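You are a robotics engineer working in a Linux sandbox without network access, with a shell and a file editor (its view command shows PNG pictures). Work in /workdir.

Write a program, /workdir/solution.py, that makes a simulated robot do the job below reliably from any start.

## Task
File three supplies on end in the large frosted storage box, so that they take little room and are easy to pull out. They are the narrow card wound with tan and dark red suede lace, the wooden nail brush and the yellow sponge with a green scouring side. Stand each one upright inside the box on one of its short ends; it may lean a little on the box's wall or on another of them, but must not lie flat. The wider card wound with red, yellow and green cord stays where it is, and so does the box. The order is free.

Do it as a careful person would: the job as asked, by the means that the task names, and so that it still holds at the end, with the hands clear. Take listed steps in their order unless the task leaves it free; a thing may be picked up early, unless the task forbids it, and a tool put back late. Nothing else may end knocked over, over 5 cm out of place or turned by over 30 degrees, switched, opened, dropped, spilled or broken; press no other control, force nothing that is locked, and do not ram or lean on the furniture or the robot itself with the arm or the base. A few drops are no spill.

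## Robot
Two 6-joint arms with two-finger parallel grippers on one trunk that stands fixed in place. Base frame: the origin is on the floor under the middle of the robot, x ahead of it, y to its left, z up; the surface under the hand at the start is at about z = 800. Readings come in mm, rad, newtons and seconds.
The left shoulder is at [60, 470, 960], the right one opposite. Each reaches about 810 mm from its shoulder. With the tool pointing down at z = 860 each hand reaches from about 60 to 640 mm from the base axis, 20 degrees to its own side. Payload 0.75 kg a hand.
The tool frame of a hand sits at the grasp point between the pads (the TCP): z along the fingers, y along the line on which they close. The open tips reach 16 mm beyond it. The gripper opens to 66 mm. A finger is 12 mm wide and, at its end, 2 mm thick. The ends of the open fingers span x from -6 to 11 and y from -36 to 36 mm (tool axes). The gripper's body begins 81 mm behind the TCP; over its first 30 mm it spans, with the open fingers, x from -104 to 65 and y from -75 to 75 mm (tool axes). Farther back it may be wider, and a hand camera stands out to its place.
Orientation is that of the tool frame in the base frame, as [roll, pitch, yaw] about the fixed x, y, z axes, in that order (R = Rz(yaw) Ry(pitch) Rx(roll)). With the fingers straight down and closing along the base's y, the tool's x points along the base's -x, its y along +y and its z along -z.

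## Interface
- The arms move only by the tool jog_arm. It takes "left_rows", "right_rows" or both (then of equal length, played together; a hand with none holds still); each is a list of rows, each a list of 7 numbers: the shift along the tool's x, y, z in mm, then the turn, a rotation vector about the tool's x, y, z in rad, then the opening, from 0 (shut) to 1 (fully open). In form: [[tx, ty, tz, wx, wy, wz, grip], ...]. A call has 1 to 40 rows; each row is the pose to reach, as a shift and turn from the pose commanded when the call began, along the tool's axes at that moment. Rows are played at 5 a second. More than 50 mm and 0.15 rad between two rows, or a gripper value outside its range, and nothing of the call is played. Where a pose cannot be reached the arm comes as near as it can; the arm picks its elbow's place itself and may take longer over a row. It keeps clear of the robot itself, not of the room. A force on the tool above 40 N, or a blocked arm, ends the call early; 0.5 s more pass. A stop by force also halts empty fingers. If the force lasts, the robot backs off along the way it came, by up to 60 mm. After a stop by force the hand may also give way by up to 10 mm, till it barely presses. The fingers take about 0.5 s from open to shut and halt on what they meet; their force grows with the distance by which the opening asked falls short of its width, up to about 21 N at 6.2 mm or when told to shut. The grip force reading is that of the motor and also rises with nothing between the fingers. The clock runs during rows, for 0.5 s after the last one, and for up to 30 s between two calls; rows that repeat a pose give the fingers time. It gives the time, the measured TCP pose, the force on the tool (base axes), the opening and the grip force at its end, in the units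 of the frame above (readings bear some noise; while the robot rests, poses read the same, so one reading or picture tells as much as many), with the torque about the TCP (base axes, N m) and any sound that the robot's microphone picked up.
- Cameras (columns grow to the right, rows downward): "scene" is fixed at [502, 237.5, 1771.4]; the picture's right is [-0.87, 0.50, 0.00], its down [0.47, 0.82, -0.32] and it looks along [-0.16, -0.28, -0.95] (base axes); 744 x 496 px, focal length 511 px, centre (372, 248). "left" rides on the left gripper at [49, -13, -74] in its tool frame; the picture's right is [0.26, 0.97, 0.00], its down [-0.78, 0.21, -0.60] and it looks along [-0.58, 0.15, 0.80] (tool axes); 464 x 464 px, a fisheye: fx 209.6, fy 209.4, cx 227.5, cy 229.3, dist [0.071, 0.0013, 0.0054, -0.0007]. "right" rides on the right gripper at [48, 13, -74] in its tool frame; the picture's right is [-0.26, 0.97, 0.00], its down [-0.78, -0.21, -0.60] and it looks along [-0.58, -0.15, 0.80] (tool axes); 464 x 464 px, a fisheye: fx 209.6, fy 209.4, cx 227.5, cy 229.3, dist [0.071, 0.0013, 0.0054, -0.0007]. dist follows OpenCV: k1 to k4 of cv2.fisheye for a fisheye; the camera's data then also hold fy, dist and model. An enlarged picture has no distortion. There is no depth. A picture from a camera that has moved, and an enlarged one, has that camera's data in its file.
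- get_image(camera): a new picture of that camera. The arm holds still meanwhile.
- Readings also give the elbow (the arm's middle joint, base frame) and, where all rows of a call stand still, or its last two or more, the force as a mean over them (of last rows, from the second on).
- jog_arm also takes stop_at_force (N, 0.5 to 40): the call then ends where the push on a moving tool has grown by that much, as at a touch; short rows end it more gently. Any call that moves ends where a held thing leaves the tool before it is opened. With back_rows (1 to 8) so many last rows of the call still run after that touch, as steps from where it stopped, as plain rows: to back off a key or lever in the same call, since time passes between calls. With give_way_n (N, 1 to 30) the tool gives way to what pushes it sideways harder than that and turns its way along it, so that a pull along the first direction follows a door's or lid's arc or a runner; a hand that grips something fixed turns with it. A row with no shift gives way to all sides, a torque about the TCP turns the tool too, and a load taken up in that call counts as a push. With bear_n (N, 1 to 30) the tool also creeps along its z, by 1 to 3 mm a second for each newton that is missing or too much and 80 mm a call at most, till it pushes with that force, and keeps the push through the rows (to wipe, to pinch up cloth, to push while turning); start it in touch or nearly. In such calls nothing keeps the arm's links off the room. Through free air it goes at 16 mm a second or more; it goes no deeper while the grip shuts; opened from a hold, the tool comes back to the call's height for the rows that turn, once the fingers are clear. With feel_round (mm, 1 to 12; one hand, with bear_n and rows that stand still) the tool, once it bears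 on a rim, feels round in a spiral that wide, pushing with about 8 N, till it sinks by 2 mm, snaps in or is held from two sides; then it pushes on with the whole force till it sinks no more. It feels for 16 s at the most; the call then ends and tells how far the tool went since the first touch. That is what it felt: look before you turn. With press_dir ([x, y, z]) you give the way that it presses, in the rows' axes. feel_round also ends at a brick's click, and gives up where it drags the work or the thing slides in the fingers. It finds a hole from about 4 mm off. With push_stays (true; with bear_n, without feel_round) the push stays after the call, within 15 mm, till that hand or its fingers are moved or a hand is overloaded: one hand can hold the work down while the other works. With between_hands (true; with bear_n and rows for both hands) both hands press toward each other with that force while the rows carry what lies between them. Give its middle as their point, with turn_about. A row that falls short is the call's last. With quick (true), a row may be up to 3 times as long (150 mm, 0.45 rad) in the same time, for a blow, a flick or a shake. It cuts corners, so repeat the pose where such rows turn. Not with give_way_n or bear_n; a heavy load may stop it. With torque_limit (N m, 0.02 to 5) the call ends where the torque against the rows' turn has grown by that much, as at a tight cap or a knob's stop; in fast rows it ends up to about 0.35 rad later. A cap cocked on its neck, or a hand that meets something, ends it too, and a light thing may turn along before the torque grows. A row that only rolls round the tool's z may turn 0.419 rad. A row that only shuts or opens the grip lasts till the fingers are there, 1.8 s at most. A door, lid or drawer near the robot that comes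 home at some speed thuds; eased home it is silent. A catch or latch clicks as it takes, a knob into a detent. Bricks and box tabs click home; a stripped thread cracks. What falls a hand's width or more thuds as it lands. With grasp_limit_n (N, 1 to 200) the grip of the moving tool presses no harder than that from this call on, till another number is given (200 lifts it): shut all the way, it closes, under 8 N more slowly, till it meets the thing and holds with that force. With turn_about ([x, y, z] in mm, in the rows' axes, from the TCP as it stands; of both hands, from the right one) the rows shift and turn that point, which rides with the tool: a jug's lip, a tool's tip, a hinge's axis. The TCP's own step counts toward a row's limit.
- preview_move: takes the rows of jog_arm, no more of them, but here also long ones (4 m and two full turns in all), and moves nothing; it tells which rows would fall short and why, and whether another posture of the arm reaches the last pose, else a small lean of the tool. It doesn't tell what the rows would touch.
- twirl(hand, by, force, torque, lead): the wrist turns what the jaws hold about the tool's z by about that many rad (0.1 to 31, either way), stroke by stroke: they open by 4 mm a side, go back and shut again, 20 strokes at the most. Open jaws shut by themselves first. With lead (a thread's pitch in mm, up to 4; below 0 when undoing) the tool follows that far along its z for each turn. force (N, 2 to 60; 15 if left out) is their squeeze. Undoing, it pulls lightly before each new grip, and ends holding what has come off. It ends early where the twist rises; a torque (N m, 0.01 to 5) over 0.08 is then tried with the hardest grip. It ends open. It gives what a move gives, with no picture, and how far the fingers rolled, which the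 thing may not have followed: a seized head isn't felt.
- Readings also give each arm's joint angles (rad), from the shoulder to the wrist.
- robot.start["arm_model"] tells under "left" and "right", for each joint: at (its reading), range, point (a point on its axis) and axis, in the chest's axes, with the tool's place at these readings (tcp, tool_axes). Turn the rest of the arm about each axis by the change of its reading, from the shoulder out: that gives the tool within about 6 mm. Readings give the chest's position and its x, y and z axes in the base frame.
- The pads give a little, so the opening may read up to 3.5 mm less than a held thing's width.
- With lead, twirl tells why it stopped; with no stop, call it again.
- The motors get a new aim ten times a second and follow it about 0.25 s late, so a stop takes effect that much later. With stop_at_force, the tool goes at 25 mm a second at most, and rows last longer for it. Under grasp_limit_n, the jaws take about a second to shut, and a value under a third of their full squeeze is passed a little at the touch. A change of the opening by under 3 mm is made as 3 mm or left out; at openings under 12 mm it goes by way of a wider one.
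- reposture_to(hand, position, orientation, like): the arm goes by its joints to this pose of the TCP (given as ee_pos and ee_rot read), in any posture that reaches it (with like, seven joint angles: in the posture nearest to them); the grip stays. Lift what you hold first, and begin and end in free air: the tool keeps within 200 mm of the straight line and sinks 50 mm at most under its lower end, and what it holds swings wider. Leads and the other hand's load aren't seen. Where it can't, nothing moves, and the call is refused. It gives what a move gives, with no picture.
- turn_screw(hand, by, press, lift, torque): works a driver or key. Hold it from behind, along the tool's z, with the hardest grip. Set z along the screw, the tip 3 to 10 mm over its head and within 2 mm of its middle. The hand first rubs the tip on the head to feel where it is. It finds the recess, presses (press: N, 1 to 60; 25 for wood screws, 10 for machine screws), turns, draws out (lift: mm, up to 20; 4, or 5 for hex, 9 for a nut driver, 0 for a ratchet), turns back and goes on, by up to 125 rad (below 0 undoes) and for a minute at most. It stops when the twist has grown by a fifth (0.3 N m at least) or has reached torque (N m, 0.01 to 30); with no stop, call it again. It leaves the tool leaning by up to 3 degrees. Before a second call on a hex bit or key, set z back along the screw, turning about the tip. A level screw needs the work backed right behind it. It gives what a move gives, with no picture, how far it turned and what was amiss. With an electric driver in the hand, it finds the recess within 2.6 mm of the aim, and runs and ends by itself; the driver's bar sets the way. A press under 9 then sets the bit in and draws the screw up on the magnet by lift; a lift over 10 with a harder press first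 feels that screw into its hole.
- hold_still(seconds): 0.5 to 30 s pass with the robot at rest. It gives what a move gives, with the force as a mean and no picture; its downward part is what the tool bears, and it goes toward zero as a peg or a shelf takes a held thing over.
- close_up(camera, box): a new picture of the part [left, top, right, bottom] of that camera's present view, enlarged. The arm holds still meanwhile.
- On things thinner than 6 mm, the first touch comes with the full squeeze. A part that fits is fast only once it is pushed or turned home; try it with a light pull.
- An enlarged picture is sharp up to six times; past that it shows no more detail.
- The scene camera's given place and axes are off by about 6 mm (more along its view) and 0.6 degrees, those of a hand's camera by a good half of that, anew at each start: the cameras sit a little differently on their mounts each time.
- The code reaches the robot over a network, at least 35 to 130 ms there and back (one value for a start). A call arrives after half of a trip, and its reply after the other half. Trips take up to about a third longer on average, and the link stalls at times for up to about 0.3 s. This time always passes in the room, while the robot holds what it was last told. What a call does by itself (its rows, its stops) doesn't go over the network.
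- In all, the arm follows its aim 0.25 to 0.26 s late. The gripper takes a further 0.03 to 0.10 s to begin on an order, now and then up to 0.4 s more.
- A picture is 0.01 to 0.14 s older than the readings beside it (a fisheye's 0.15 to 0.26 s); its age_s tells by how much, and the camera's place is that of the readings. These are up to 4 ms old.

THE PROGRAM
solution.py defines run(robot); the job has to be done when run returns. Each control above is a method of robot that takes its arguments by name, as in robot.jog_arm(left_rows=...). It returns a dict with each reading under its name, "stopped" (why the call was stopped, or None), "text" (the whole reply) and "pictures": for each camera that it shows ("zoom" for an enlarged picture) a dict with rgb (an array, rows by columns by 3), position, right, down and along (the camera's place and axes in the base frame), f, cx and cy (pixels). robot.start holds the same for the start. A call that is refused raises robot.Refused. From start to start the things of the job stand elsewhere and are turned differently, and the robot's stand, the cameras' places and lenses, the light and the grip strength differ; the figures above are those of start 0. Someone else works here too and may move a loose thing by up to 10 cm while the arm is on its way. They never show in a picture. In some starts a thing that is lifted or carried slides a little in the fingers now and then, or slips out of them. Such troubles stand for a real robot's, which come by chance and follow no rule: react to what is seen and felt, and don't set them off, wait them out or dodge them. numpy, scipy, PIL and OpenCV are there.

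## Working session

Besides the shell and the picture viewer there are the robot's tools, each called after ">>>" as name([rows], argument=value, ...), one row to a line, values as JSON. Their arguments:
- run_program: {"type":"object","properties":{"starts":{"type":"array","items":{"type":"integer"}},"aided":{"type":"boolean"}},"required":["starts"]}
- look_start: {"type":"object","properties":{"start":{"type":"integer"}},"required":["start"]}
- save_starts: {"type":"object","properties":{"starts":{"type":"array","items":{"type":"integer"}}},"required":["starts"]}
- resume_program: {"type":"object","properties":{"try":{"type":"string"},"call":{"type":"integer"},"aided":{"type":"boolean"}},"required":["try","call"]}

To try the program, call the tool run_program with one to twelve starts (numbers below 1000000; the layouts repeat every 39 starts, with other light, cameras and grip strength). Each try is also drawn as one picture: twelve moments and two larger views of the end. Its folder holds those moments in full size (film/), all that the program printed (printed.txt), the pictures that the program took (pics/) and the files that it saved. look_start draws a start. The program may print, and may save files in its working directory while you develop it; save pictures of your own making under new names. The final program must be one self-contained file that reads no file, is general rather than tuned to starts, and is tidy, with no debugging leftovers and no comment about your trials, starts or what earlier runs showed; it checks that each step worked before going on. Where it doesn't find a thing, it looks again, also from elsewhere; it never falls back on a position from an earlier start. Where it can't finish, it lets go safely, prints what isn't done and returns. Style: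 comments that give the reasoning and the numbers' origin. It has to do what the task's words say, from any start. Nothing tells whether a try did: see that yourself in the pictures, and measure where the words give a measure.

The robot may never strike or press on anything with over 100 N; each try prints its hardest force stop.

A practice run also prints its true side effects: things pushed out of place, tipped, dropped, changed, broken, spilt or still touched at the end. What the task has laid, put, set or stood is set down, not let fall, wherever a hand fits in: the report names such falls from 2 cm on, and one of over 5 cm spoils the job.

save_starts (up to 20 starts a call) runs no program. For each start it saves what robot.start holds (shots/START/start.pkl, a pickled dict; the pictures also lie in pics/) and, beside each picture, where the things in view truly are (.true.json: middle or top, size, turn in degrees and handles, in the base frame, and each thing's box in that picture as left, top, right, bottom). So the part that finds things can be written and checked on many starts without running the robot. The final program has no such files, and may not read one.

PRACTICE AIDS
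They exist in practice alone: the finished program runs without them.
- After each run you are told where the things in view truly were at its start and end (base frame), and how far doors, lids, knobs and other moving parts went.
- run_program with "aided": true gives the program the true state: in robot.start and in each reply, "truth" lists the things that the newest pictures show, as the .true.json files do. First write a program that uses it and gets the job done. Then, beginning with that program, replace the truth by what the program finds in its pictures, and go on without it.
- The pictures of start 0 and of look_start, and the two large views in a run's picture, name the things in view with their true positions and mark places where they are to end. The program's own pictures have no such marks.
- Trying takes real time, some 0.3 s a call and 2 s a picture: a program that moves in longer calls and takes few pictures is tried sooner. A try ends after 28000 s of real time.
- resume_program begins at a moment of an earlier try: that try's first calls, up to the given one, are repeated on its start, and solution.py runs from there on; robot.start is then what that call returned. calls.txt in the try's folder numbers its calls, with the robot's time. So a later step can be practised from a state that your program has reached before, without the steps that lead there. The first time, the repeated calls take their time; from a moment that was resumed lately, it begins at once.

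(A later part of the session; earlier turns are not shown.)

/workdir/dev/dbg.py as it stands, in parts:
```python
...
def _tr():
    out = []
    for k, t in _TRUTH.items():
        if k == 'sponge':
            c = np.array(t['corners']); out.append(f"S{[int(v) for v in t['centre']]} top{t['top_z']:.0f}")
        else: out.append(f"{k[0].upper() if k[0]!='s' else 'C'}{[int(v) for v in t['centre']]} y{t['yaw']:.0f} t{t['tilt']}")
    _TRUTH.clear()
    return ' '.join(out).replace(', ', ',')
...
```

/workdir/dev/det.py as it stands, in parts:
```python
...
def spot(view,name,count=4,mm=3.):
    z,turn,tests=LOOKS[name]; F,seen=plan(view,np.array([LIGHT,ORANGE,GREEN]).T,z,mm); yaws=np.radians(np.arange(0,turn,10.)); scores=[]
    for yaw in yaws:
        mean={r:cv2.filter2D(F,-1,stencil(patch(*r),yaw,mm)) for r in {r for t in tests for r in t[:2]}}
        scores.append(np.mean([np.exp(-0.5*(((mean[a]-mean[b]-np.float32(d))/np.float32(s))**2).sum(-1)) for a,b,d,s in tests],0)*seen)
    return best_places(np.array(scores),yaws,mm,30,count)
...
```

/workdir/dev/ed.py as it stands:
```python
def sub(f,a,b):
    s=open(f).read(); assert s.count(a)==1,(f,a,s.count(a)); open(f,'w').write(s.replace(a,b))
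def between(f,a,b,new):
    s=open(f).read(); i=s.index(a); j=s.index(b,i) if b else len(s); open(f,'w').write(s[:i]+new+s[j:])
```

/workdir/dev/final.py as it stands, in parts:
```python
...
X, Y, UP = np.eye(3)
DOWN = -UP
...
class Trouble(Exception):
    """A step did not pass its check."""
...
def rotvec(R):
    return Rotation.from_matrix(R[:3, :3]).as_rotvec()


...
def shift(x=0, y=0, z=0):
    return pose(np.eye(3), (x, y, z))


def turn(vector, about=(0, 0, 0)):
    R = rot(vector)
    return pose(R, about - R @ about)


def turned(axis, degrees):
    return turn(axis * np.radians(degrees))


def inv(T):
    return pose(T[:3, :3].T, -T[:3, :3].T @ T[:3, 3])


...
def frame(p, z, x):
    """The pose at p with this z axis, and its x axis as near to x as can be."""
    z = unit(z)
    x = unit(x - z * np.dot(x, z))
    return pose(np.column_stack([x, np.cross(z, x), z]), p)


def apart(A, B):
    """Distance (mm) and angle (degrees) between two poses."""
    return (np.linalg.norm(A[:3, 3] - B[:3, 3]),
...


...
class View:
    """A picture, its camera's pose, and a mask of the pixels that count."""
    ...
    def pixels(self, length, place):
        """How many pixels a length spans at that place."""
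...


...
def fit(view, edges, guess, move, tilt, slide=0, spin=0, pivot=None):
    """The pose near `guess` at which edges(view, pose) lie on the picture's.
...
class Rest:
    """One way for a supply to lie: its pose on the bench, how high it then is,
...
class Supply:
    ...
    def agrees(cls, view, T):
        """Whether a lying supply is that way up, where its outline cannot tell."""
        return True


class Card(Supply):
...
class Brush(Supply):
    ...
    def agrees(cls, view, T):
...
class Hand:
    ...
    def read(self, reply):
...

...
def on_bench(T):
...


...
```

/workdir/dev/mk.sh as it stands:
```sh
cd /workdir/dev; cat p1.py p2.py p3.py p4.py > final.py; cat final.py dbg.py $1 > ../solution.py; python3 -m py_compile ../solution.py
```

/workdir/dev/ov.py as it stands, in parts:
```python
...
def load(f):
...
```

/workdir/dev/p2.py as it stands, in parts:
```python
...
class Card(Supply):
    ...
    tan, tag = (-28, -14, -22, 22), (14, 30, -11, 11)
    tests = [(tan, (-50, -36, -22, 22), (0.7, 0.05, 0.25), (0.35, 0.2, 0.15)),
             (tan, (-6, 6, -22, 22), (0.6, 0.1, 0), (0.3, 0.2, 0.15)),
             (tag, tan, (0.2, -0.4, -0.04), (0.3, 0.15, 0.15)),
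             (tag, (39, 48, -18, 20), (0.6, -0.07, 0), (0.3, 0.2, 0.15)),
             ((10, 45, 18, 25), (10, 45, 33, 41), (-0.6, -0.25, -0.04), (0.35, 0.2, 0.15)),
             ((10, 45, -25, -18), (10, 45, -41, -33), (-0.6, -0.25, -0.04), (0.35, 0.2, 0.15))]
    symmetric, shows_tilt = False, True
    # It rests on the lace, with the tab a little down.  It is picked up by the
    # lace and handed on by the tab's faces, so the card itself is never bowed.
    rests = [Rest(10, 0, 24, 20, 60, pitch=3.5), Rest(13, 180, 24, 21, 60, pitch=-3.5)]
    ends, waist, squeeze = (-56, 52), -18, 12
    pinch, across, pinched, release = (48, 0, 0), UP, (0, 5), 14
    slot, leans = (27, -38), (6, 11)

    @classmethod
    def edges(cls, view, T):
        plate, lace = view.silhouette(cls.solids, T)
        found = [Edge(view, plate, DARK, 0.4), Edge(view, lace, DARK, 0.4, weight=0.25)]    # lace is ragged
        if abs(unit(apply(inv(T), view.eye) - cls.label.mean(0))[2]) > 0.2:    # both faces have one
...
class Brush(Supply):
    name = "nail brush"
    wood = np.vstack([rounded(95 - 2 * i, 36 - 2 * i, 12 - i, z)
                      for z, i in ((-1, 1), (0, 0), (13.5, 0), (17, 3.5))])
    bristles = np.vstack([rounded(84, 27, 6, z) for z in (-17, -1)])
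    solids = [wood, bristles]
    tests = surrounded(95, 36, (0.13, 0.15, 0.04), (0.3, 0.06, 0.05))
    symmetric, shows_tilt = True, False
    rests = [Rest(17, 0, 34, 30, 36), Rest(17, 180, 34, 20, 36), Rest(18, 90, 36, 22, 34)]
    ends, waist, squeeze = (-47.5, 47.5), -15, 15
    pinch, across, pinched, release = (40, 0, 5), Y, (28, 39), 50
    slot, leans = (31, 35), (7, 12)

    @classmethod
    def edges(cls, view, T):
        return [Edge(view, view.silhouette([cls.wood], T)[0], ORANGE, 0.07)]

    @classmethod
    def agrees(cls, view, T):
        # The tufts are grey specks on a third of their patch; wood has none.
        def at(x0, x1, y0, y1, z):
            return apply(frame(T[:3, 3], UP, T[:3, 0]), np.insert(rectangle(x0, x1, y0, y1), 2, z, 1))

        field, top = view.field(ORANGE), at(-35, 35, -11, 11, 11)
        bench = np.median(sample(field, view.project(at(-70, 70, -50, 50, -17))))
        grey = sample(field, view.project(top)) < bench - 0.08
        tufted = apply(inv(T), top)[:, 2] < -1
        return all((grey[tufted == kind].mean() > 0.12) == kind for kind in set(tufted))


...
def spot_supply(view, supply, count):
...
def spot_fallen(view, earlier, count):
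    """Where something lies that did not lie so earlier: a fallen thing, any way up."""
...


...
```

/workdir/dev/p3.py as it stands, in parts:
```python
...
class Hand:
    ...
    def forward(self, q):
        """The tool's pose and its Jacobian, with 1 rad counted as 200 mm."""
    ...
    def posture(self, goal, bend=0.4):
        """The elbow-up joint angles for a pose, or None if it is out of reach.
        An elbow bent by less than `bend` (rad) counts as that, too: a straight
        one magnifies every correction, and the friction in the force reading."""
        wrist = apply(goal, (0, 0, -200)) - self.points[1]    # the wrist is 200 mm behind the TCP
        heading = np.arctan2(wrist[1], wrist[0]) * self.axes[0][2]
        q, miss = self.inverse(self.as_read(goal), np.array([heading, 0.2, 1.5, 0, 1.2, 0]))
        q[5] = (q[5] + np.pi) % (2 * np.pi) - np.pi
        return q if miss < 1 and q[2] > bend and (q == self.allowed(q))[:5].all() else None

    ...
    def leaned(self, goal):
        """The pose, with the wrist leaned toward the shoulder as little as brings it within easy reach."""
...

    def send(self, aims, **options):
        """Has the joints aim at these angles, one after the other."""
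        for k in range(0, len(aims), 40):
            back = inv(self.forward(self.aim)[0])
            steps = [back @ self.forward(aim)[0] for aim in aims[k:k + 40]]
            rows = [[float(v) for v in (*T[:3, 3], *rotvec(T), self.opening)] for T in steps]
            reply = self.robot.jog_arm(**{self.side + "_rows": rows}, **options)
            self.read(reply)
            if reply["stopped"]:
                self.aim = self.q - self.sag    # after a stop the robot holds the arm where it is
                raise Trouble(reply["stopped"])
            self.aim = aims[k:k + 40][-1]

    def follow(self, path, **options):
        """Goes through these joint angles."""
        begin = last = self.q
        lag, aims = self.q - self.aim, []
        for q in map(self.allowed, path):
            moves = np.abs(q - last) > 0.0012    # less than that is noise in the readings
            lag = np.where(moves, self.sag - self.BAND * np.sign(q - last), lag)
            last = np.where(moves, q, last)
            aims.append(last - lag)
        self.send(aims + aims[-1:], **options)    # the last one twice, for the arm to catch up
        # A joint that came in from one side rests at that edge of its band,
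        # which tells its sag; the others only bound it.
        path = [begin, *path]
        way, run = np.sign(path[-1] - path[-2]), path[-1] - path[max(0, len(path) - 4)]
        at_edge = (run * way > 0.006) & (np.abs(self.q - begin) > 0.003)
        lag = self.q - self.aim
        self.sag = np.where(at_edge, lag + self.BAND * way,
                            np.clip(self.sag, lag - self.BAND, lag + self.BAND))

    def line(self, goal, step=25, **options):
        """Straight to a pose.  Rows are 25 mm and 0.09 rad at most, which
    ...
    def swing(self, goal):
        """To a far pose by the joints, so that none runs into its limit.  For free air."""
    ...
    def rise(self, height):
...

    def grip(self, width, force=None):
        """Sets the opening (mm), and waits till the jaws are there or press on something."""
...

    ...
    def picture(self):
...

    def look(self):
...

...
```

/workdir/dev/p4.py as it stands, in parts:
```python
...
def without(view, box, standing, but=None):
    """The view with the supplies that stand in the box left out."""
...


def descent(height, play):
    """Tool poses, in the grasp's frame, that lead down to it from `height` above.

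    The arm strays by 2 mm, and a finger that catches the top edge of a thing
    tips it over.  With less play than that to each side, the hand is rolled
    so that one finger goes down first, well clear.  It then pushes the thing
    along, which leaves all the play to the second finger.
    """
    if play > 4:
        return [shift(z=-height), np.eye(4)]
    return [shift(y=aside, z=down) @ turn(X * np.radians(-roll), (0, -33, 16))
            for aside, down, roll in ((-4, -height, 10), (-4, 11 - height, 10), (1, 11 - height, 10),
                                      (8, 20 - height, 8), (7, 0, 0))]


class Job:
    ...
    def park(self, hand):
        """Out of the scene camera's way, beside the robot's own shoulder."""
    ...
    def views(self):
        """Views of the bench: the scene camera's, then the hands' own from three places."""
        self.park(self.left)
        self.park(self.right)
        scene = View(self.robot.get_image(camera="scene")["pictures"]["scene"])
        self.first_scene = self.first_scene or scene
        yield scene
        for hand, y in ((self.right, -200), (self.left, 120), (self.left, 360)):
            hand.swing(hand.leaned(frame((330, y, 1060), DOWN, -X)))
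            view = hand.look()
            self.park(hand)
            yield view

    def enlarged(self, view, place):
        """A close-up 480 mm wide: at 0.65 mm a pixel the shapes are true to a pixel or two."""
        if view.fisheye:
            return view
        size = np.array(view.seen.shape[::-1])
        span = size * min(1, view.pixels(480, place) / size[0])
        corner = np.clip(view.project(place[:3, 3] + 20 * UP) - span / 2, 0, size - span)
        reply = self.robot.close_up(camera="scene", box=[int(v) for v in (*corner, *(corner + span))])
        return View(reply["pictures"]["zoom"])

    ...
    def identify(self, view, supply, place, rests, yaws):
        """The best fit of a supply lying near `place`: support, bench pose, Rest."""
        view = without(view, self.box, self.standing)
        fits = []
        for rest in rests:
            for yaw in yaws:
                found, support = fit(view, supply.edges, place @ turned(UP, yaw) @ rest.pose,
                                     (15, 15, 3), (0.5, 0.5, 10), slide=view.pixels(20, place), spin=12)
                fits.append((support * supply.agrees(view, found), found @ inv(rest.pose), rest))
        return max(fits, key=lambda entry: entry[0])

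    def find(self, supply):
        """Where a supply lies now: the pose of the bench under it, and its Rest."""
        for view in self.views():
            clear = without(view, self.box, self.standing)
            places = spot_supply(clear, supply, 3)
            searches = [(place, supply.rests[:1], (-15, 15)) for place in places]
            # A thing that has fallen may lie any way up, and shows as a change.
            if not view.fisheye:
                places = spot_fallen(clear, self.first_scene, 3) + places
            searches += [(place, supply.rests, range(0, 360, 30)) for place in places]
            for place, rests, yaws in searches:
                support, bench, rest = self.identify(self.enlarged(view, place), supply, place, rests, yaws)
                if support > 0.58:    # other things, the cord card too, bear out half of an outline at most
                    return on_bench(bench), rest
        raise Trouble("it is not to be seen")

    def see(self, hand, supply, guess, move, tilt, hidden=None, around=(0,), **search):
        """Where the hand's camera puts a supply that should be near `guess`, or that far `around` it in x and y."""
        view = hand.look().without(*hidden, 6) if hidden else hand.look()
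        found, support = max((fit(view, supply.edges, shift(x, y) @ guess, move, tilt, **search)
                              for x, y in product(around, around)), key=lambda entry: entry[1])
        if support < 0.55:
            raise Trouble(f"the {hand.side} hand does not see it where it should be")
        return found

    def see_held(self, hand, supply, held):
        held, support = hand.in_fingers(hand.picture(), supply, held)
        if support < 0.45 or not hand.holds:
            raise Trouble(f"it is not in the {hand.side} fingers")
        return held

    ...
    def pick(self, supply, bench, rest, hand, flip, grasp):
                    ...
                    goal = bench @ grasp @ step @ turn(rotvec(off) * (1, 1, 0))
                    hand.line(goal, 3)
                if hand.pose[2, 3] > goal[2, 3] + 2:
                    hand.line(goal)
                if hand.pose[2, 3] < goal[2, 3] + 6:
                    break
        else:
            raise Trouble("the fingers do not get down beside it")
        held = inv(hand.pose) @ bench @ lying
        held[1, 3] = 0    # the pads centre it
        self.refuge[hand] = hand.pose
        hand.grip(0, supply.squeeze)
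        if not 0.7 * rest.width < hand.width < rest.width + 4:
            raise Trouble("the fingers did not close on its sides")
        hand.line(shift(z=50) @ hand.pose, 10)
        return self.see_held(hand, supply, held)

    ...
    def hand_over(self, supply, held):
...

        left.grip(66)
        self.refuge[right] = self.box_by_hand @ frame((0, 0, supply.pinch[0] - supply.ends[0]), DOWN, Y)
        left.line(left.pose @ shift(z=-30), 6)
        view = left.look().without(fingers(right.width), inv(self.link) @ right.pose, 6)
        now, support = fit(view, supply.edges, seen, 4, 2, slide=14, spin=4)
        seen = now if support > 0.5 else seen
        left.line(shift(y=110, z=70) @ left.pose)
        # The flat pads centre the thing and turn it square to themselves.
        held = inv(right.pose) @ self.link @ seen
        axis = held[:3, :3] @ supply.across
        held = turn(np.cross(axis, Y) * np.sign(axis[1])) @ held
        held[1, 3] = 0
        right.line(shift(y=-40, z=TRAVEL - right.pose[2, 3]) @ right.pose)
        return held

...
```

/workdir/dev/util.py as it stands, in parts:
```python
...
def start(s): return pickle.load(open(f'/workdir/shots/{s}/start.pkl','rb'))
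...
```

```bash
cd /workdir; cut -c1-170 runs/030_start45/out.txt | grep -v settle | sed -n 10,32p; echo; cut -c1-170 runs/030_start46/out.txt | grep -v settle | grep -A22 "nail brush: injected"; echo;  cut -c1-170 runs/030_start46/out.txt | grep -v settle | grep -A12 "card: injected"
```

```text
      [22] left shut 59.3 10.0
    9 [24] lhld Card 0.70 [ 0.3  1.2 -0.4] [ 0.6 -1.   0.9]
  picked ->  [17.5  1.2  9.9] axis [0.997 0.009 0.083] [ 0.083  0.016 -0.996]
DROP C[478,-17,804] y-127 t169 N[345,253,817] y-52 t0 S[476,198,816] top832 F[438,-237,852] y-99 t0
suede lace card: injected drop
   10 [42] find_box Box 0.80 [-1.4  0.6  2.4] [-0.  -0.6 -1. ] 
   11 [44] locate_box Box 0.67 [-4.5 -7.4 -2.5] [-0. -0.  0.] 
   12 identify Card 0.36 rest 0 [488.  -6. 800.] 155
   13 identify Card 0.38 rest 0 [450.  17. 801.] -38
   14 identify Card 0.18 rest 0 [149. 637. 801.] -89
   15 identify Card 0.79 rest 1 [482. -12. 806.] 142
   16 [55] pick Card 0.79 [-2.4 -5.3 -2.4] [-5.2 -2.4 -4.5] [0.15, 0.23, 0.23, 0.36, 0.46, 0.71, 0.77, 0.78, 0.79]
   17 [60] pick Card 0.61 [ 1.7 -6.5 -1.2] [-0.4 -7.3  0.8] 
   18 [62] pick Card 0.60 [-0.6 -1.2  0.5] [-0.3  0.5 -0.7] 
      [63] down [-4.2 -0.3 -5.3]
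      [65] left shut 59.7 10.2
   19 [67] lhld Card 0.63 [-2.9 -0.6  0.9] [1.3 0.3 0. ]
  picked ->  [21.  -0.6  2.3] axis [ 0.807 -0.033 -0.59 ] [0.59  0.058 0.805]
      lower [4.4, 3.7, 3.2, 2.8, 1.9] [-1.9 -2.8  1.5] C[398,77,808] y-125 t168 N[345,253,817] y-52 t0 S[476,198,816] top832 F[438,-237,852] y-99 t0
      [80] left hand out of reach, approached as far as the arm can: row 1 (row 1: the arm can't take that pose from this posture; short by 24.0 mm and 0.017 rad)
sponge: row 1 steps farther than a row can; nothing moved
sponge: row 1 steps farther than a row can; nothing moved
nail brush: row 1 steps farther than a row can; nothing moved

nail brush: injected drop
   64 [222] find_box Box 0.93 [-1.7  0.7  8.2] [ 0.2 -0.2  0.3] 
   65 [224] locate_box Box 0.70 [-0.6 -7.2 -3.1] [-0.4  0.2  0. ] 
   66 identify Brush 0.16 rest 0 [167. 633. 800.] 99
   67 identify Brush 0.00 rest 0 [195. 325. 800.] 139
   68 identify Brush 0.47 rest 0 [220. 302. 801.] 138
   69 identify Brush 0.39 rest 0 [200. 182. 800.] 91
   70 identify Brush 0.43 rest 2 [231. 237. 799.] -7
   71 identify Brush 0.51 rest 2 [227. 316. 802.] -41
   72 identify Brush 0.42 rest 0 [169. 641. 801.] -179
   73 identify Brush 0.46 rest 2 [183. 347. 801.] 91
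   74 identify Brush 0.48 rest 0 [220. 302. 802.] 138
   75 identify Brush 0.38 rest 0 [429. 145. 801.] 91
   76 identify Brush 0.47 rest 0 [342.  11. 800.] -19
   77 identify Brush 0.00 rest 0 [ 188. -226.  801.] -22
   78 identify Brush 0.44 rest 1 [424. 179. 803.] 162
   79 identify Brush 0.47 rest 0 [342.  11. 800.] -19
   80 identify Brush 0.36 rest 2 [ 185. -232.  800.] 91
   81 identify Brush 0.40 rest 0 [218. 257. 800.] 138
   82 identify Brush 0.00 rest 0 [451. 621. 803.] 132
   83 identify Brush 0.56 rest 0 [672. 140. 801.] 161
   84 identify Brush 0.57 rest 2 [232. 263. 799.] -44
   85 identify Brush 0.57 rest 2 [470. 594. 801.] -112

suede lace card: injected drop
   10 [42] find_box Box 0.95 [-1.7  0.7  8.2] [ 0.2 -0.2  0.3] 
   11 [44] locate_box Box 0.59 [-0.3 -7.2 -3.6] [-0.  -0.1  0.1] 
   12 identify Card 0.25 rest 0 [228. 215. 801.] -120
   13 identify Card 0.28 rest 0 [216. 176. 800.] 81
   14 identify Card 0.20 rest 0 [692. 224. 801.] -9
   15 identify Card 0.43 rest 1 [231. 216. 800.] -118
   16 identify Card 0.31 rest 1 [244. 230. 800.] 170
   17 identify Card 0.34 rest 0 [218. 239. 800.] -18
   18 identify Card 0.43 rest 1 [231. 216. 799.] -118
   19 identify Card 0.29 rest 1 [212. 176. 800.] 67
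   20 identify Card 0.26 rest 0 [699. 208. 800.] 54
   21 identify Card 0.12 rest 0 [ 161. -201.  800.] 143
```

```bash
cd /workdir; python3 dev/ov.py runs/030_start46 3 420 68 15 74 71 84 85; sed -n 74,82p runs/030_start45/calls.txt
```

```text
74 152.2 s jog_arm
75 153.2 s jog_arm
76 154.2 s jog_arm
77 154.3 s get_image
78 156.8 s jog_arm
79 158.6 s jog_arm
80 159.5 s jog_arm
81 160.9 s jog_arm
82 162.5 s jog_armTraceback (most recent call last):
  File "/workdir/dev/ov.py", line 21, in <module>
    save(grid([over(f,size) for run in sorted(glob.glob(f'/workdir/runs/{sys.argv[1]}*')) for a in sys.argv[4:] for f in sorted(glob.glob(f'{run}/v{int(a):03d}_*.pkl' if a.isdigit() else f'{run}/v*_{a}*.pkl'))],cols))
         ~~~~^^^^^^^^^^^^^^^^^^^^^^^^^^^^^^^^^^^^^^^^^^^^^^^^^^^^^^^^^^^^^^^^^^^^^^^^^^^^^^^^^^^^^^^^^^^^^^^^^^^^^^^^^^^^^^^^^^^^^^^^^^^^^^^^^^^^^^^^^^^^^^^^^^^^^^^^^^^^^^^^^^^^^^^^^^^^^^^^^^^^^^^^^^^^^^^^^^^^^^^^^^^
  File "/workdir/dev/util.py", line 19, in grid
    h=max(i.shape[0] for i in ims); w=max(i.shape[1] for i in ims)
ValueError: max() iterable argument is empty
```

View /workdir/dev/a.png

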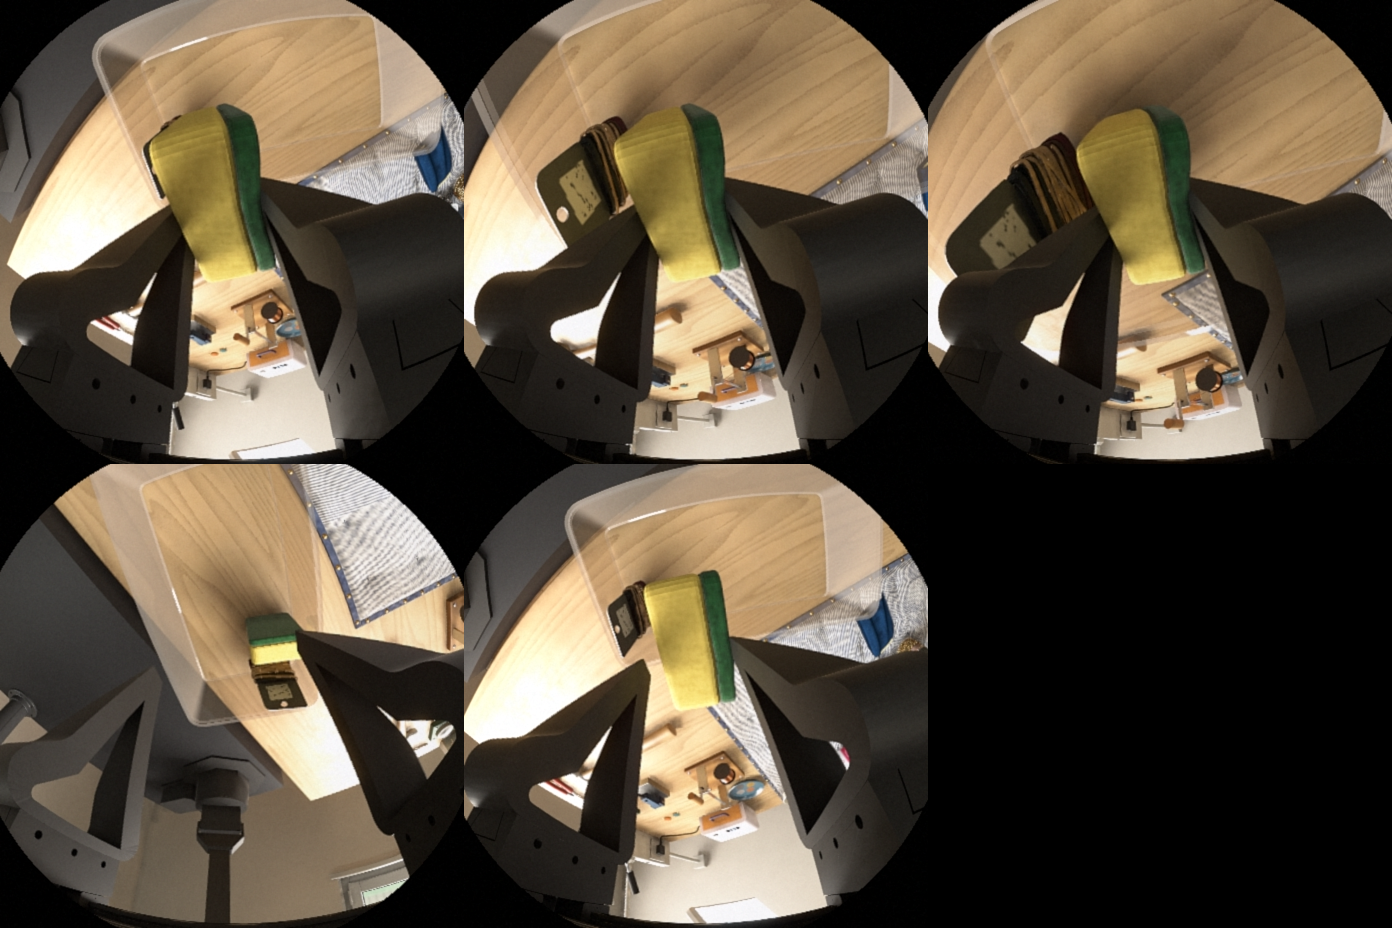

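```bash
cd /workdir; python3 dev/ov.py 030_start46 3 400 68 15 74 71 84 85 && echo ok
```

```text
ok
```

View /workdir/dev/a.png

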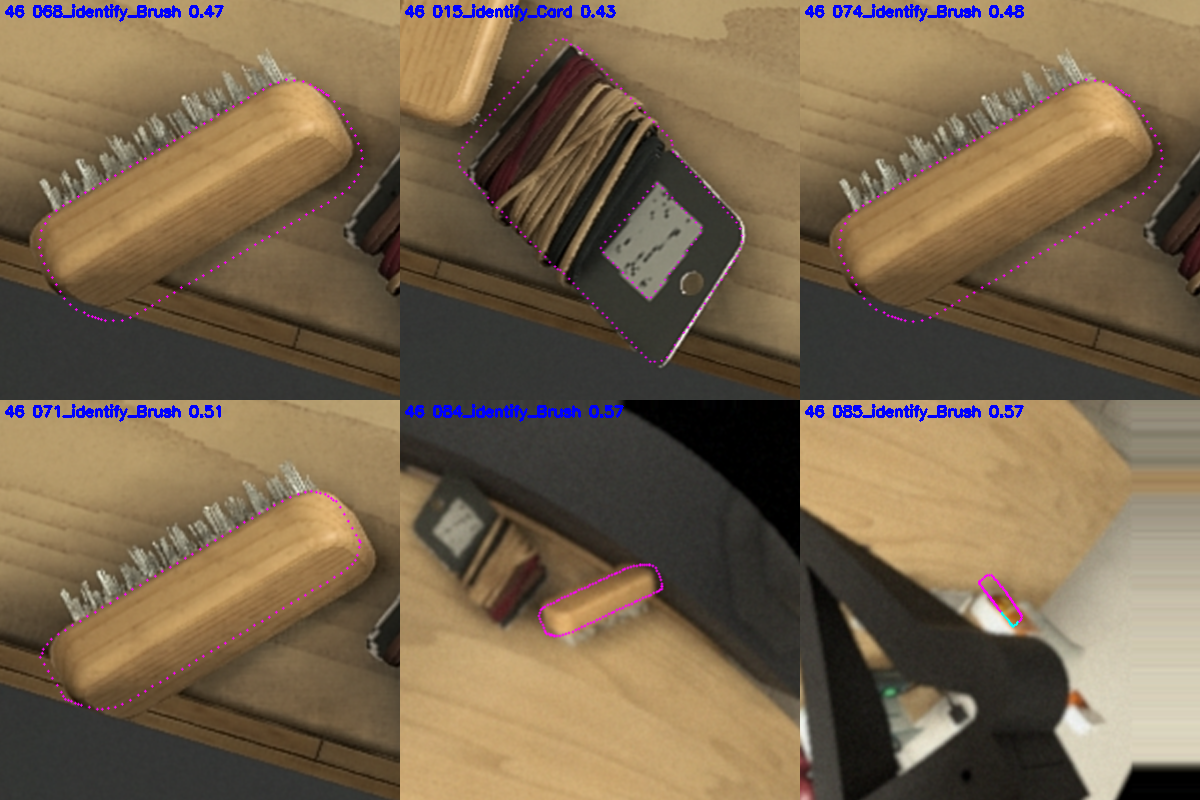

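```bash
cd /workdir; python3 -c "
import pickle
d=pickle.load(open('runs/030_start46/v068_identify_Brush.pkl','rb')); print(d['truth'].get('nail brush'))
d=pickle.load(open('runs/030_start46/v084_identify_Brush.pkl','rb')); print(d['truth'].get('nail brush'))
s=pickle.load(open('shots/15/start.pkl','rb')); print(s['arm_model']['left']['range'])
"; cat > dev/e9.py <<'EOF'

def run(robot):
    sys.stdout = open('out.txt', 'w', buffering=1)
    print('\n'.join(l for l in robot.start['text'].split('\n') if 'right' not in l))
    r = robot.jog_arm(left_rows=[[0,0,0,0,0,0,1.0]]*4)
    print('\n'.join(l for l in r['text'].split('\n') if 'right' not in l))
    r = robot.jog_arm(left_rows=[[0,0,-10,0,0,0,1.0]]*4)
    print('\n'.join(l for l in r['text'].split('\n') if 'right' not in l))
EOF
sh dev/mk.sh e9.py
```

```text
{'name': 'nail brush', 'centre': [222.0, 306.0, 817.0], 'size': [95.0, 36.0, 34.0], 'yaw': 138.0, 'tilt': 77, 'foot_top_z': [796.0, 839.0]}
{'name': 'nail brush', 'centre': [222.0, 306.0, 817.0], 'size': [95.0, 36.0, 34.0], 'yaw': 138.0, 'tilt': 77, 'foot_top_z': [796.0, 839.0]}
[[-3.05433, 3.05433], [-1.81514, 1.22173], [0.0, 0.0], [0.03491, 3.10669], [-3.05433, 3.05433], [-1.8326, 2.19911], [-3.05433, 3.05433]]
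```

>>> resume_program(try="030_start45", call=80, aided=true)

```text
start 45: the program ran to its end; ended at 162 s after 2 calls; force stops 0; side effects: none; picture: runs/031_start45/film.png
truly, at the start (base frame, mm): suede lace card middle [417.0, 35.0, 812.0], turned -112.0 degrees; frosted storage box top [438.0, -237.0, 803.0], turned -99.0 degrees; nail brush middle [345.0, 253.0, 817.0], turned -52.0 degrees; sponge middle [476.0, 198.0, 816.0]; frosted storage box middle [438.0, -237.0, 852.0], turned -99.0 degrees; polishing cloth middle [668.0, 60.0, 813.0], its own corners [[730.0, 45.0, 811.0], [712.0, 106.0, 815.0], [599.0, 93.0, 811.0], [621.0, 11.0, 811.0]], 46% lying open; rouge cloth middle [674.0, 65.0, 813.0], its own corners [[739.0, 52.0, 813.0], [720.0, 106.0, 813.0], [611.0, 77.0, 814.0], [625.0, 22.0, 813.0]], 100% lying open
truly, at the end (base frame, mm): suede lace card middle [398.0, 77.0, 804.0], turned -125.0 degrees; frosted storage box top [438.0, -237.0, 803.0], turned -99.0 degrees; nail brush middle [345.0, 253.0, 817.0], turned -52.0 degrees; sponge middle [476.0, 198.0, 816.0]; polishing cloth middle [668.0, 60.0, 813.0], its own corners [[730.0, 45.0, 811.0], [712.0, 106.0, 815.0], [599.0, 93.0, 811.0], [621.0, 11.0, 811.0]], 46% lying open; rouge cloth middle [674.0, 65.0, 813.0], its own corners [[739.0, 52.0, 813.0], [720.0, 106.0, 813.0], [611.0, 77.0, 814.0], [625.0, 22.0, 813.0]], 100% lying open; frosted storage box middle [438.0, -237.0, 852.0], turned -99.0 degrees; gold chain spool middle [774.0, 149.0, 834.0], turned -90.0 degrees; clear cord bag middle [751.0, -52.0, 822.0]; silver chain spool middle [781.0, 68.0, 829.0], turned -90.0 degrees; leather cord card middle [780.0, -35.0, 817.0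], turned -90.0 degrees; hammer middle [625.0, -550.0, 816.0], turned -90.0 degrees
truly, parts that move: coil winder crank turns from 0 (shut) to 360 (open) degrees: 0 at the start, 0 to 0 on the way, 0 at the end; copper wire reel turns from 0 (shut) to 360 (open) degrees: 0 at the start, 0 to 0 on the way, 0 at the end; punch case lid turns from 0 (shut) to 105 (open) degrees: -0 at the start, -0 to -0 on the way, -0 at the end
```

```bash
cd /workdir; cut -c1-250 runs/031_start45/out.txt | grep -v "chest\|moment\|width\|gripper_force\|elbow"
```

```text
time: 159.5
left_ee_pos: [391.8, 87.3, 862.5]
left_ee_rot: [-3.045, 0.778, 2.452]
left_force: [9.2, -10.6, -9.3]
left_joint angles: [0.869, 0.351, 0.0, 2.03, -2.128, 0.037, 2.255]
left hand out of reach, approached as far as the arm can: row 1 (row 1: the arm can't take that pose from this posture; short by 24.0 mm and 0.017 rad)
left joints allow a turn about the tool's z of: [5.411, -1.571]
time: 160.9
left_ee_pos: [391.6, 87.5, 862.5]
left_ee_rot: [-3.045, 0.777, 2.454]
left_force: [9.5, -10.8, -8.0]
left_mean force: [8.94, -10.98, -9.13]
left_joint angles: [0.869, 0.349, 0.0, 2.032, -2.126, 0.037, 2.255]
left joints allow a turn about the tool's z of: [5.411, -1.571]
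time: 162.3
left_ee_pos: [387.5, 92.6, 869.4]
left_ee_rot: [-3.046, 0.778, 2.456]
left_force: [9.9, -11.7, -8.8]
left_mean force: [9.31, -11.13, -8.91]
left_joint angles: [0.869, 0.318, 0.0, 2.056, -1.957, 0.035, 2.086]
left joints allow a turn about the tool's z of: [5.236, -1.92]
```

```bash
cd /workdir; cut -c1-150 runs/030_start46/out.txt | grep "pick Card\|pick Sponge\|lhld Card\|picked\|handed\|hand_over Card\|inspect Card" | head -30; cat > dev/t1.py <<'EOF'
import sys,pickle,glob,numpy as np
sys.path.insert(0,'/workdir/dev')
exec(open('/workdir/dev/final.py').read())
np.set_printoptions(suppress=True,precision=2)
for f in ['030_start45/v015_identify_Card','030_start46/v015_identify_Card']:
    d=pickle.load(open(f'/workdir/runs/{f}.pkl','rb')); v=View(d['pic'],d['camera'])
    b=d['T']@inv(Card.rests[1].pose)
    for pitch,lift in ((-3.5,13),(3.5,13),(7.5,12),(11,11),(14.5,11)):
        r=Rest(lift,180,24,21,60,pitch=pitch); T,s=fit(v,Card.edges,b@r.pose,(15,15,3),(.5,.5,10),slide=v.pixels(8,b),spin=4); print(f,pitch,round(s,2),(T@inv(r.pose))[:3,3])
d=pickle.load(open('/workdir/runs/030_start46/v068_identify_Brush.pkl','rb')); v=View(d['pic'],d['camera'])
b=d['T']@inv(Brush.rests[0].pose)
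for roll in (77,90):
  for yaw in (0,180):
    r=Rest(17,roll,36,22,34); T,s=fit(v,Brush.edges,b@turned(UP,yaw)@r.pose,(15,15,3),(.5,.5,10),slide=v.pixels(20,b),spin=12); print(roll,yaw,round(s,2),Brush.agrees(v,T),T[:3,3])
EOF
python3 dev/t1.py
```

```text
    6 [14] pick Card 0.76 [-3.7 -3.9 -4.2] [ 1.5  3.2 -2.8] [0.14, 0.14, 0.23, 0.23, 0.24, 0.25, 0.73, 0.76, 0.76]
    7 [17] pick Card 0.71 [-4.6  1.8  0.1] [-0.7 -1.8 -0.7] 
    8 [20] pick Card 0.71 [ 0.  -0.4  0.5] [-0.6 -0.4  0.2] 
    9 [24] lhld Card 0.76 [-3.3  1.1  3.4] [ 2.  -0.8  1.4]
  picked ->  [16.2  1.1 13.9] axis [0.997 0.024 0.074] [ 0.074 -0.006 -0.997]
   26 [62] pick Card 0.14 [ 4.6 25.3 -7.4] [-4.4  6.4  9.3] [0.1, 0.12, 0.13, 0.13, 0.13, 0.14, 0.14, 0.14, 0.14]
   30 [84] pick Sponge 0.99 [ 0.7  1.4 -1.2] [-4.1  1.4 -3.3] [0.18, 0.33, 0.37, 0.39, 0.51, 0.99, 0.99, 0.99, 0.99]
   31 [90] pick Sponge 0.99 [-2.8 -3.4 -0.2] [ 1.6 -1.9 -0.1] 
   32 [92] pick Sponge 0.99 [ 0.5 -0.5  0. ] [ 1.3 -0.8  0. ] 
  picked ->  [14.6  0.5  3.2] axis [ 1.    -0.026  0.012] [ 0.011 -0.031 -0.999]
   42 [129] pick Sponge 0.88 [-5.9 -2.5  2.1] [ 1.5 -4.7 -1.6] [0.03, 0.45, 0.46, 0.5, 0.69, 0.86, 0.87, 0.88, 0.88]
   43 [133] pick Sponge 0.87 [ 3.4 -0.6 -3.8] [ 3.4  2.  -1.5] 
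   44 [136] pick Sponge 0.89 [1.2 1.4 0.2] [ 3.8  0.8 -0.7] 
   45 [138] pick Sponge 0.91 [ 0.  -0.2 -0.7] [ 0.6  1.1 -0.3] 
  picked ->  [10.5 -0.4 12.9] axis [1.    0.001 0.002] [-0.001  1.     0.016]
  handed ->  [-0.6  0.  28.8] axis [-0.044  0.    -0.999] [-0. -1.  0.]
  picked ->  [13.3  6.  12.2] axis [ 1.     0.003 -0.002] [-0.002 -0.067 -0.998]
   108 [276] pick Card 0.66 [-0.  18.8 -8. ] [-2.  -0.8 -1. ] [0.05, 0.13, 0.14, 0.24, 0.26, 0.27, 0.28, 0.66, 0.66]
   109 [279] pick Card 0.59 [-0.2  8.5  3. ] [ 0.1 -0.3 -0.2] 
   110 [282] pick Card 0.59 [-0.9 -0.3  1.3] [-1.1 -0.8  0.1] 
   111 [286] lhld Card 0.61 [-2.2 -0.1 -0.3] [-1.7 -1.2  0. ]
  picked ->  [14.7 -0.1  8.2] axis [ 0.999 -0.004 -0.048] [0.048 0.012 0.999]
   112 [290] lhld Card 0.83 [-0.1 -0.1  0.8] [ 0.5 -0.5  0. ]
   113 [297] hand_over Card 0.86 [ 0.9 -2.4  7.7] [-2.9  0.3 -0.3] 
  handed ->  [-0.7  0.  38.6] axis [-0.  0. -1.] [ 0. -1. -0.]
   120 [317] inspect Card 0.93 [-16.2   1.9  -3.2] [ 1.8 -8.2  0.3] 
030_start45/v015_identify_Card -3.5 0.8 [481.36 -11.92 809.3 ]
030_start45/v015_identify_Card 3.5 0.78 [482.9  -11.42 803.24]
030_start45/v015_identify_Card 7.5 0.75 [483.51 -11.1  802.43]
030_start45/v015_identify_Card 11 0.71 [483.58 -10.99 803.21]
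030_start45/v015_identify_Card 14.5 0.69 [483.28 -10.91 804.33]
030_start46/v015_identify_Card -3.5 0.44 [230.98 215.58 799.54]
030_start46/v015_identify_Card 3.5 0.38 [231.92 217.63 801.72]
030_start46/v015_identify_Card 7.5 0.38 [232.21 218.49 801.  ]
030_start46/v015_identify_Card 11 0.4 [232.37 218.99 801.33]
030_start46/v015_identify_Card 14.5 0.39 [232.39 219.05 801.02]
77 0 0.53 False [218.83 306.48 819.17]
77 180 0.77 True [225.99 313.54 816.39]
90 0 0.55 False [217.7  304.96 818.55]
90 180 0.55 True [226.95 316.08 819.62]
```

```bash
cd /workdir; cat > dev/t1.py <<'EOF'
import sys,pickle,glob,numpy as np
exec(open('/workdir/dev/final.py').read())
np.set_printoptions(suppress=True,precision=1)
for f in ['030_start45/v015','030_start46/v015','030_start46/v108','030_start46/v109','030_start46/v110','030_start45/v016','030_start45/v017']:
    d=pickle.load(open(glob.glob(f'/workdir/runs/{f}_*.pkl')[0],'rb')); v=View(d['pic'],d['camera']); v.seen=d['seen']
    b=on_bench(d['T']@inv(Card.rests[1].pose)); b[2,3]=(d['T']@inv(Card.rests[1].pose))[2,3]
    out=[]
    for pitch in (3.5,0,-3.5,-7.5,-11,-14.5,-18):
        r=Rest(13,180,24,21,60,pitch=pitch); T,s=fit(v,Card.edges,b@r.pose,(15,15,5),(.5,.5,10),slide=v.pixels(8,b),spin=4); out.append(round(s,2))
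    print(f,out,d['truth'].get('suede lace card'))
EOF
python3 dev/t1.py;  python3 dev/ov.py 030_start46 3 400 110 111 112 113 120; python3 -c "
import pickle
print(pickle.load(open('/workdir/runs/030_start46/v007_pick_Card.pkl','rb'))['truth']['suede lace card'])"
```

```text
030_start45/v015 [0.79, 0.81, 0.8, 0.67, 0.61, 0.59, 0.56] {'name': 'suede lace card', 'centre': [478.0, -17.0, 804.0], 'size': [65.0, 111.0, 24.0], 'yaw': -127.0, 'tilt': 169, 'foot_top_z': [781.0, 827.0]}
030_start46/v015 [0.4, 0.41, 0.43, 0.5, 0.67, 0.68, 0.6] {'name': 'suede lace card', 'centre': [224.0, 205.0, 818.0], 'size': [65.0, 111.0, 24.0], 'yaw': -23.0, 'tilt': 172, 'foot_top_z': [798.0, 839.0]}
030_start46/v108 [0.51, 0.57, 0.65, 0.65, 0.57, 0.46, 0.45] {'name': 'suede lace card', 'centre': [224.0, 200.0, 804.0], 'size': [65.0, 111.0, 24.0], 'yaw': -22.0, 'tilt': 169, 'foot_top_z': [781.0, 827.0]}
030_start46/v109 [0.47, 0.54, 0.59, 0.53, 0.39, 0.36, 0.43] {'name': 'suede lace card', 'centre': [224.0, 200.0, 804.0], 'size': [65.0, 111.0, 24.0], 'yaw': -22.0, 'tilt': 169, 'foot_top_z': [781.0, 827.0]}
030_start46/v110 [0.45, 0.49, 0.58, 0.53, 0.39, 0.36, 0.34] {'name': 'suede lace card', 'centre': [224.0, 200.0, 804.0], 'size': [65.0, 111.0, 24.0], 'yaw': -22.0, 'tilt': 169, 'foot_top_z': [781.0, 827.0]}
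030_start45/v016 [0.77, 0.77, 0.56, 0.53, 0.46, 0.42, 0.48] {'name': 'suede lace card', 'centre': [478.0, -17.0, 804.0], 'size': [65.0, 111.0, 24.0], 'yaw': -127.0, 'tilt': 169, 'foot_top_z': [781.0, 827.0]}
030_start45/v017 [0.5, 0.5, 0.45, 0.4, 0.36, 0.38, 0.33] {'name': 'suede lace card', 'centre': [478.0, -17.0, 804.0], 'size': [65.0, 111.0, 24.0], 'yaw': -127.0, 'tilt': 169, 'foot_top_z': [781.0, 827.0]}
{'name': 'suede lace card', 'centre': [260.0, 165.0, 812.0], 'size': [65.0, 111.0, 24.0], 'yaw': 135.0, 'tilt': 0, 'foot_top_z': [800.0, 824.0]}
```

View /workdir/dev/a.png

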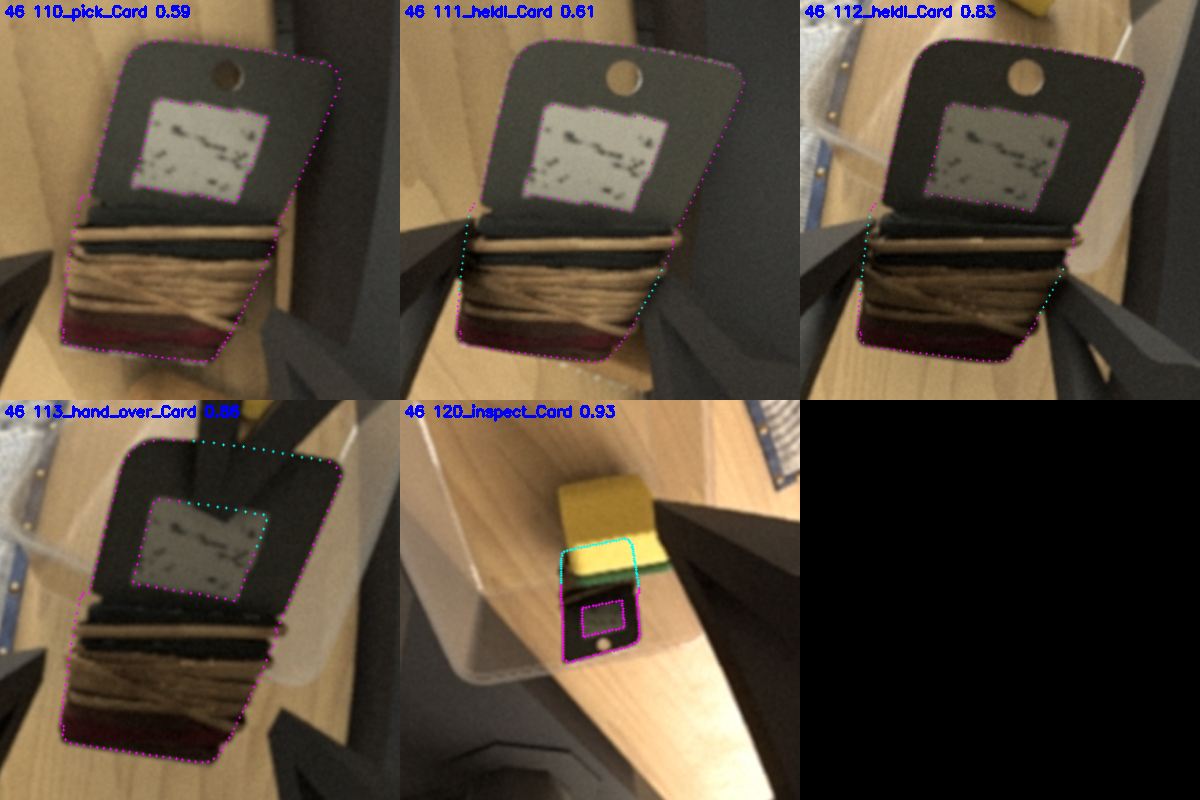

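```bash
cd /workdir/dev; python3 - <<'EOF'
from ed import *
sub('p2.py', """    # It rests on the lace, with the tab a little down.  It is picked up by the
    # lace and handed on by the tab's faces, so the card itself is never bowed.
    rests = [Rest(10, 0, 24, 20, 60, pitch=3.5), Rest(13, 180, 24, 21, 60, pitch=-3.5)]
""", """    # It rests on the lace; turned over, it rocks to either end.  It is picked up
    # by the lace and handed on by the tab's faces, so the card itself is never bowed.
    rests = [Rest(10, 0, 24, 20, 60, pitch=3.5),
             Rest(11, 180, 24, 21, 60, pitch=4), Rest(17, 180, 26, 21, 60, pitch=-12)]
""")
sub('p2.py', """    rests = [Rest(17, 0, 34, 30, 36), Rest(17, 180, 34, 20, 36), Rest(18, 90, 36, 22, 34)]
""", """    # On its bristles, on its back, on its side, or leaning from there onto the bristles.
    rests = [Rest(17, 0, 34, 30, 36), Rest(17, 180, 34, 20, 36), Rest(18, 90, 36, 22, 34), Rest(17, 77, 37, 22, 35)]
""")
sub('p3.py', """        An elbow bent by less than `bend` (rad) counts as that, too: a straight
        one magnifies every correction, and the friction in the force reading.\"\"\"""",
"""        An elbow bent by less than `bend` (rad), or a wrist by less than 0.35, counts as that,
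        too: a straight joint magnifies every correction, and the friction in the force reading.\"\"\"""")
sub('p3.py', "miss < 1 and q[2] > bend and (q", "miss < 1 and q[2] > bend and q[4] > 0.35 and (q")
between('p3.py', "    def send(self", "    def follow(self", '''    def send(self, aims, **options):
        """Has the joints aim at these angles, one after the other."""
        fine = []
        for before, aim in zip([self.aim, *aims], aims):    # a row is 50 mm and 8.6 degrees at most
            size = np.divide(apart(self.forward(before)[0], self.forward(aim)[0]), (45, 7.7))
            fine.extend(np.linspace(before, aim, int(size.max()) + 2)[1:])
        for k in range(0, len(fine), 40):
            back = inv(self.forward(self.aim)[0])
            steps = [back @ self.forward(aim)[0] for aim in fine[k:k + 40]]
            rows = [[float(v) for v in (*T[:3, 3], *rotvec(T), self.opening)] for T in steps]
            reply = self.robot.jog_arm(**{self.side + "_rows": rows}, **options)
            self.read(reply)
            self.aim = fine[k:k + 40][-1]
            # After a stop, or where it could not follow, the robot holds the arm where it is.
            if reply["stopped"] or np.abs(self.q - self.aim).max() > 0.2:
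                self.aim = self.q - self.sag
            if reply["stopped"]:
                raise Trouble(reply["stopped"])

''')
sub('p4.py', """def descent(height, play):""", '''def squared(held):
    """A thing's pose in the tool's frame once the flat pads have centred it and turned it square."""
    axis = max(held[:3, :3].T, key=lambda axis: abs(axis[1]))
    held = turn(np.cross(axis, Y) * np.sign(axis[1])) @ held
    held[1, 3] = 0
    return held


def descent(height, play):''')
sub('p4.py', """        held = inv(hand.pose) @ bench @ lying
        held[1, 3] = 0    # the pads centre it
""", """        held = squared(inv(hand.pose) @ bench @ lying)
""")
between('p4.py', "        # The flat pads centre the thing and turn it square to themselves.", "        right.line(shift(y=-40", """        held = squared(inv(right.pose) @ self.link @ seen)
""")
between('p4.py', "    def find(self, supply):", "    def see(self", '''    def find(self, supply):
        """Where a supply lies now: the pose of the bench under it, and its Rest."""
        any_way = (supply.rests, range(0, 360, 30))
        for view in self.views():
            clear = without(view, self.box, self.standing)
            places = spot_supply(clear, supply, 3)
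            searches = [(place, supply.rests[:1], (-15, 15)) for place in places]
            # A thing that has fallen may lie any way up, and shows as a change.
            if not view.fisheye:
                places = spot_fallen(clear, self.first_scene, 3) + places
            searches += [(place, *any_way) for place in places]
            doubtful = []
            for place, rests, yaws in searches:
                support, bench, rest = self.identify(self.enlarged(view, place), supply, place, rests, yaws)
                # Other things, the cord card too, bear out half of an outline at
                # most, unless they are as small as in a hand's view from afar.
                if support > 0.58 and not view.fisheye:
                    return bench, rest
                if support > 0.35 and bench[0, 3] < self.box[0, 3] + 220:    # tall tools stand farther back
                    doubtful.append((support, bench))
            for _ in range(2):
                if doubtful:
                    place = max(doubtful, key=lambda entry: entry[0])[1]
                    doubtful = [entry for entry in doubtful if apart(entry[1], place)[0] > 60]
                    support, bench, rest = self.identify(self.close_view(place), supply, place, *any_way)
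                    if support > 0.55:
                        return bench, rest
        raise Trouble("it is not to be seen")

''')
sub('p4.py', """                fits.append((support * supply.agrees(view, found), found @ inv(rest.pose), rest))""",
"""                fits.append((support * supply.agrees(view, found), on_bench(found @ inv(rest.pose)), rest))""")
between('p4.py', "        for hand, y in ((self.right, -200)", "    def enlarged(", '''        for y in (-200, 120, 360):
            yield self.view_from(380, y, 1060)

    def view_from(self, x, y, z):
        """A view by the nearer hand, with its TCP at that height and its camera above that spot."""
        hand = self.left if y > 0 else self.right
        for height in (1060, z):
            hand.swing(hand.leaned(frame((x + 48, y, height), DOWN, -X)))
        view = hand.look()
        self.park(hand)
        return view

''')
sub('p4.py', """                    support, bench, rest = self.identify(self.close_view(place), supply, place, *any_way)
""", """                    close = self.view_from(*place[:2, 3], 950)    # the fingertips clear the box by 30 mm
                    support, bench, rest = self.identify(close, supply, place, *any_way)
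""")
sub('p4.py', "yield self.view_from(380, y, 1060)", "yield self.view_from(290, y, 1060)")
EOF
cat > e10.py <<'EOF'

_ho = Job.hand_over; _DROPPED = collections.Counter() if (collections := __import__('collections')) else 0
def hand_over(s, supply, held):
    if _DROPPED[supply] < (2 if supply is Brush else 1):
        _DROPPED[supply] += 1; left = s.left
        rng = np.random.default_rng(int(s.robot.start['left_ee_pos'][0] * 10) + sum(_DROPPED.values()))
        here = left.pose
        left.line(shift(z=40) @ here)
        for _ in range(200):
            goal = shift(s.box[0, 3] + 20, rng.uniform(200, 330), 900) @ turned(UP, rng.uniform(0, 360)) @ frame((0, 0, 0), DOWN, X) @ turned(X, rng.choice([-1, 1]) * rng.uniform(40, 70))
            if supply is not Brush: goal[:2, 3] = here[:2, 3] * .6 + .4 * np.array([s.box[0, 3] + 20, here[1, 3]])
            if left.posture(goal, 0.9) is not None and left.posture(goal, 0.9)[4] > .7 and abs(left.posture(goal, 0.9)[3]) < 1.4: break
        try: left.rise(980); left.swing(shift(z=80) @ goal); left.line(goal)
        except Trouble as why: print('inject', why)
        left.grip(66); left.line(shift(z=90) @ left.pose); left.picture(); print('DROP', _tr())
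        raise Trouble('injected drop')
    return _ho(s, supply, held)
Job.hand_over = hand_over
EOF
sh mk.sh e10.py
```

```text
(no output)
```

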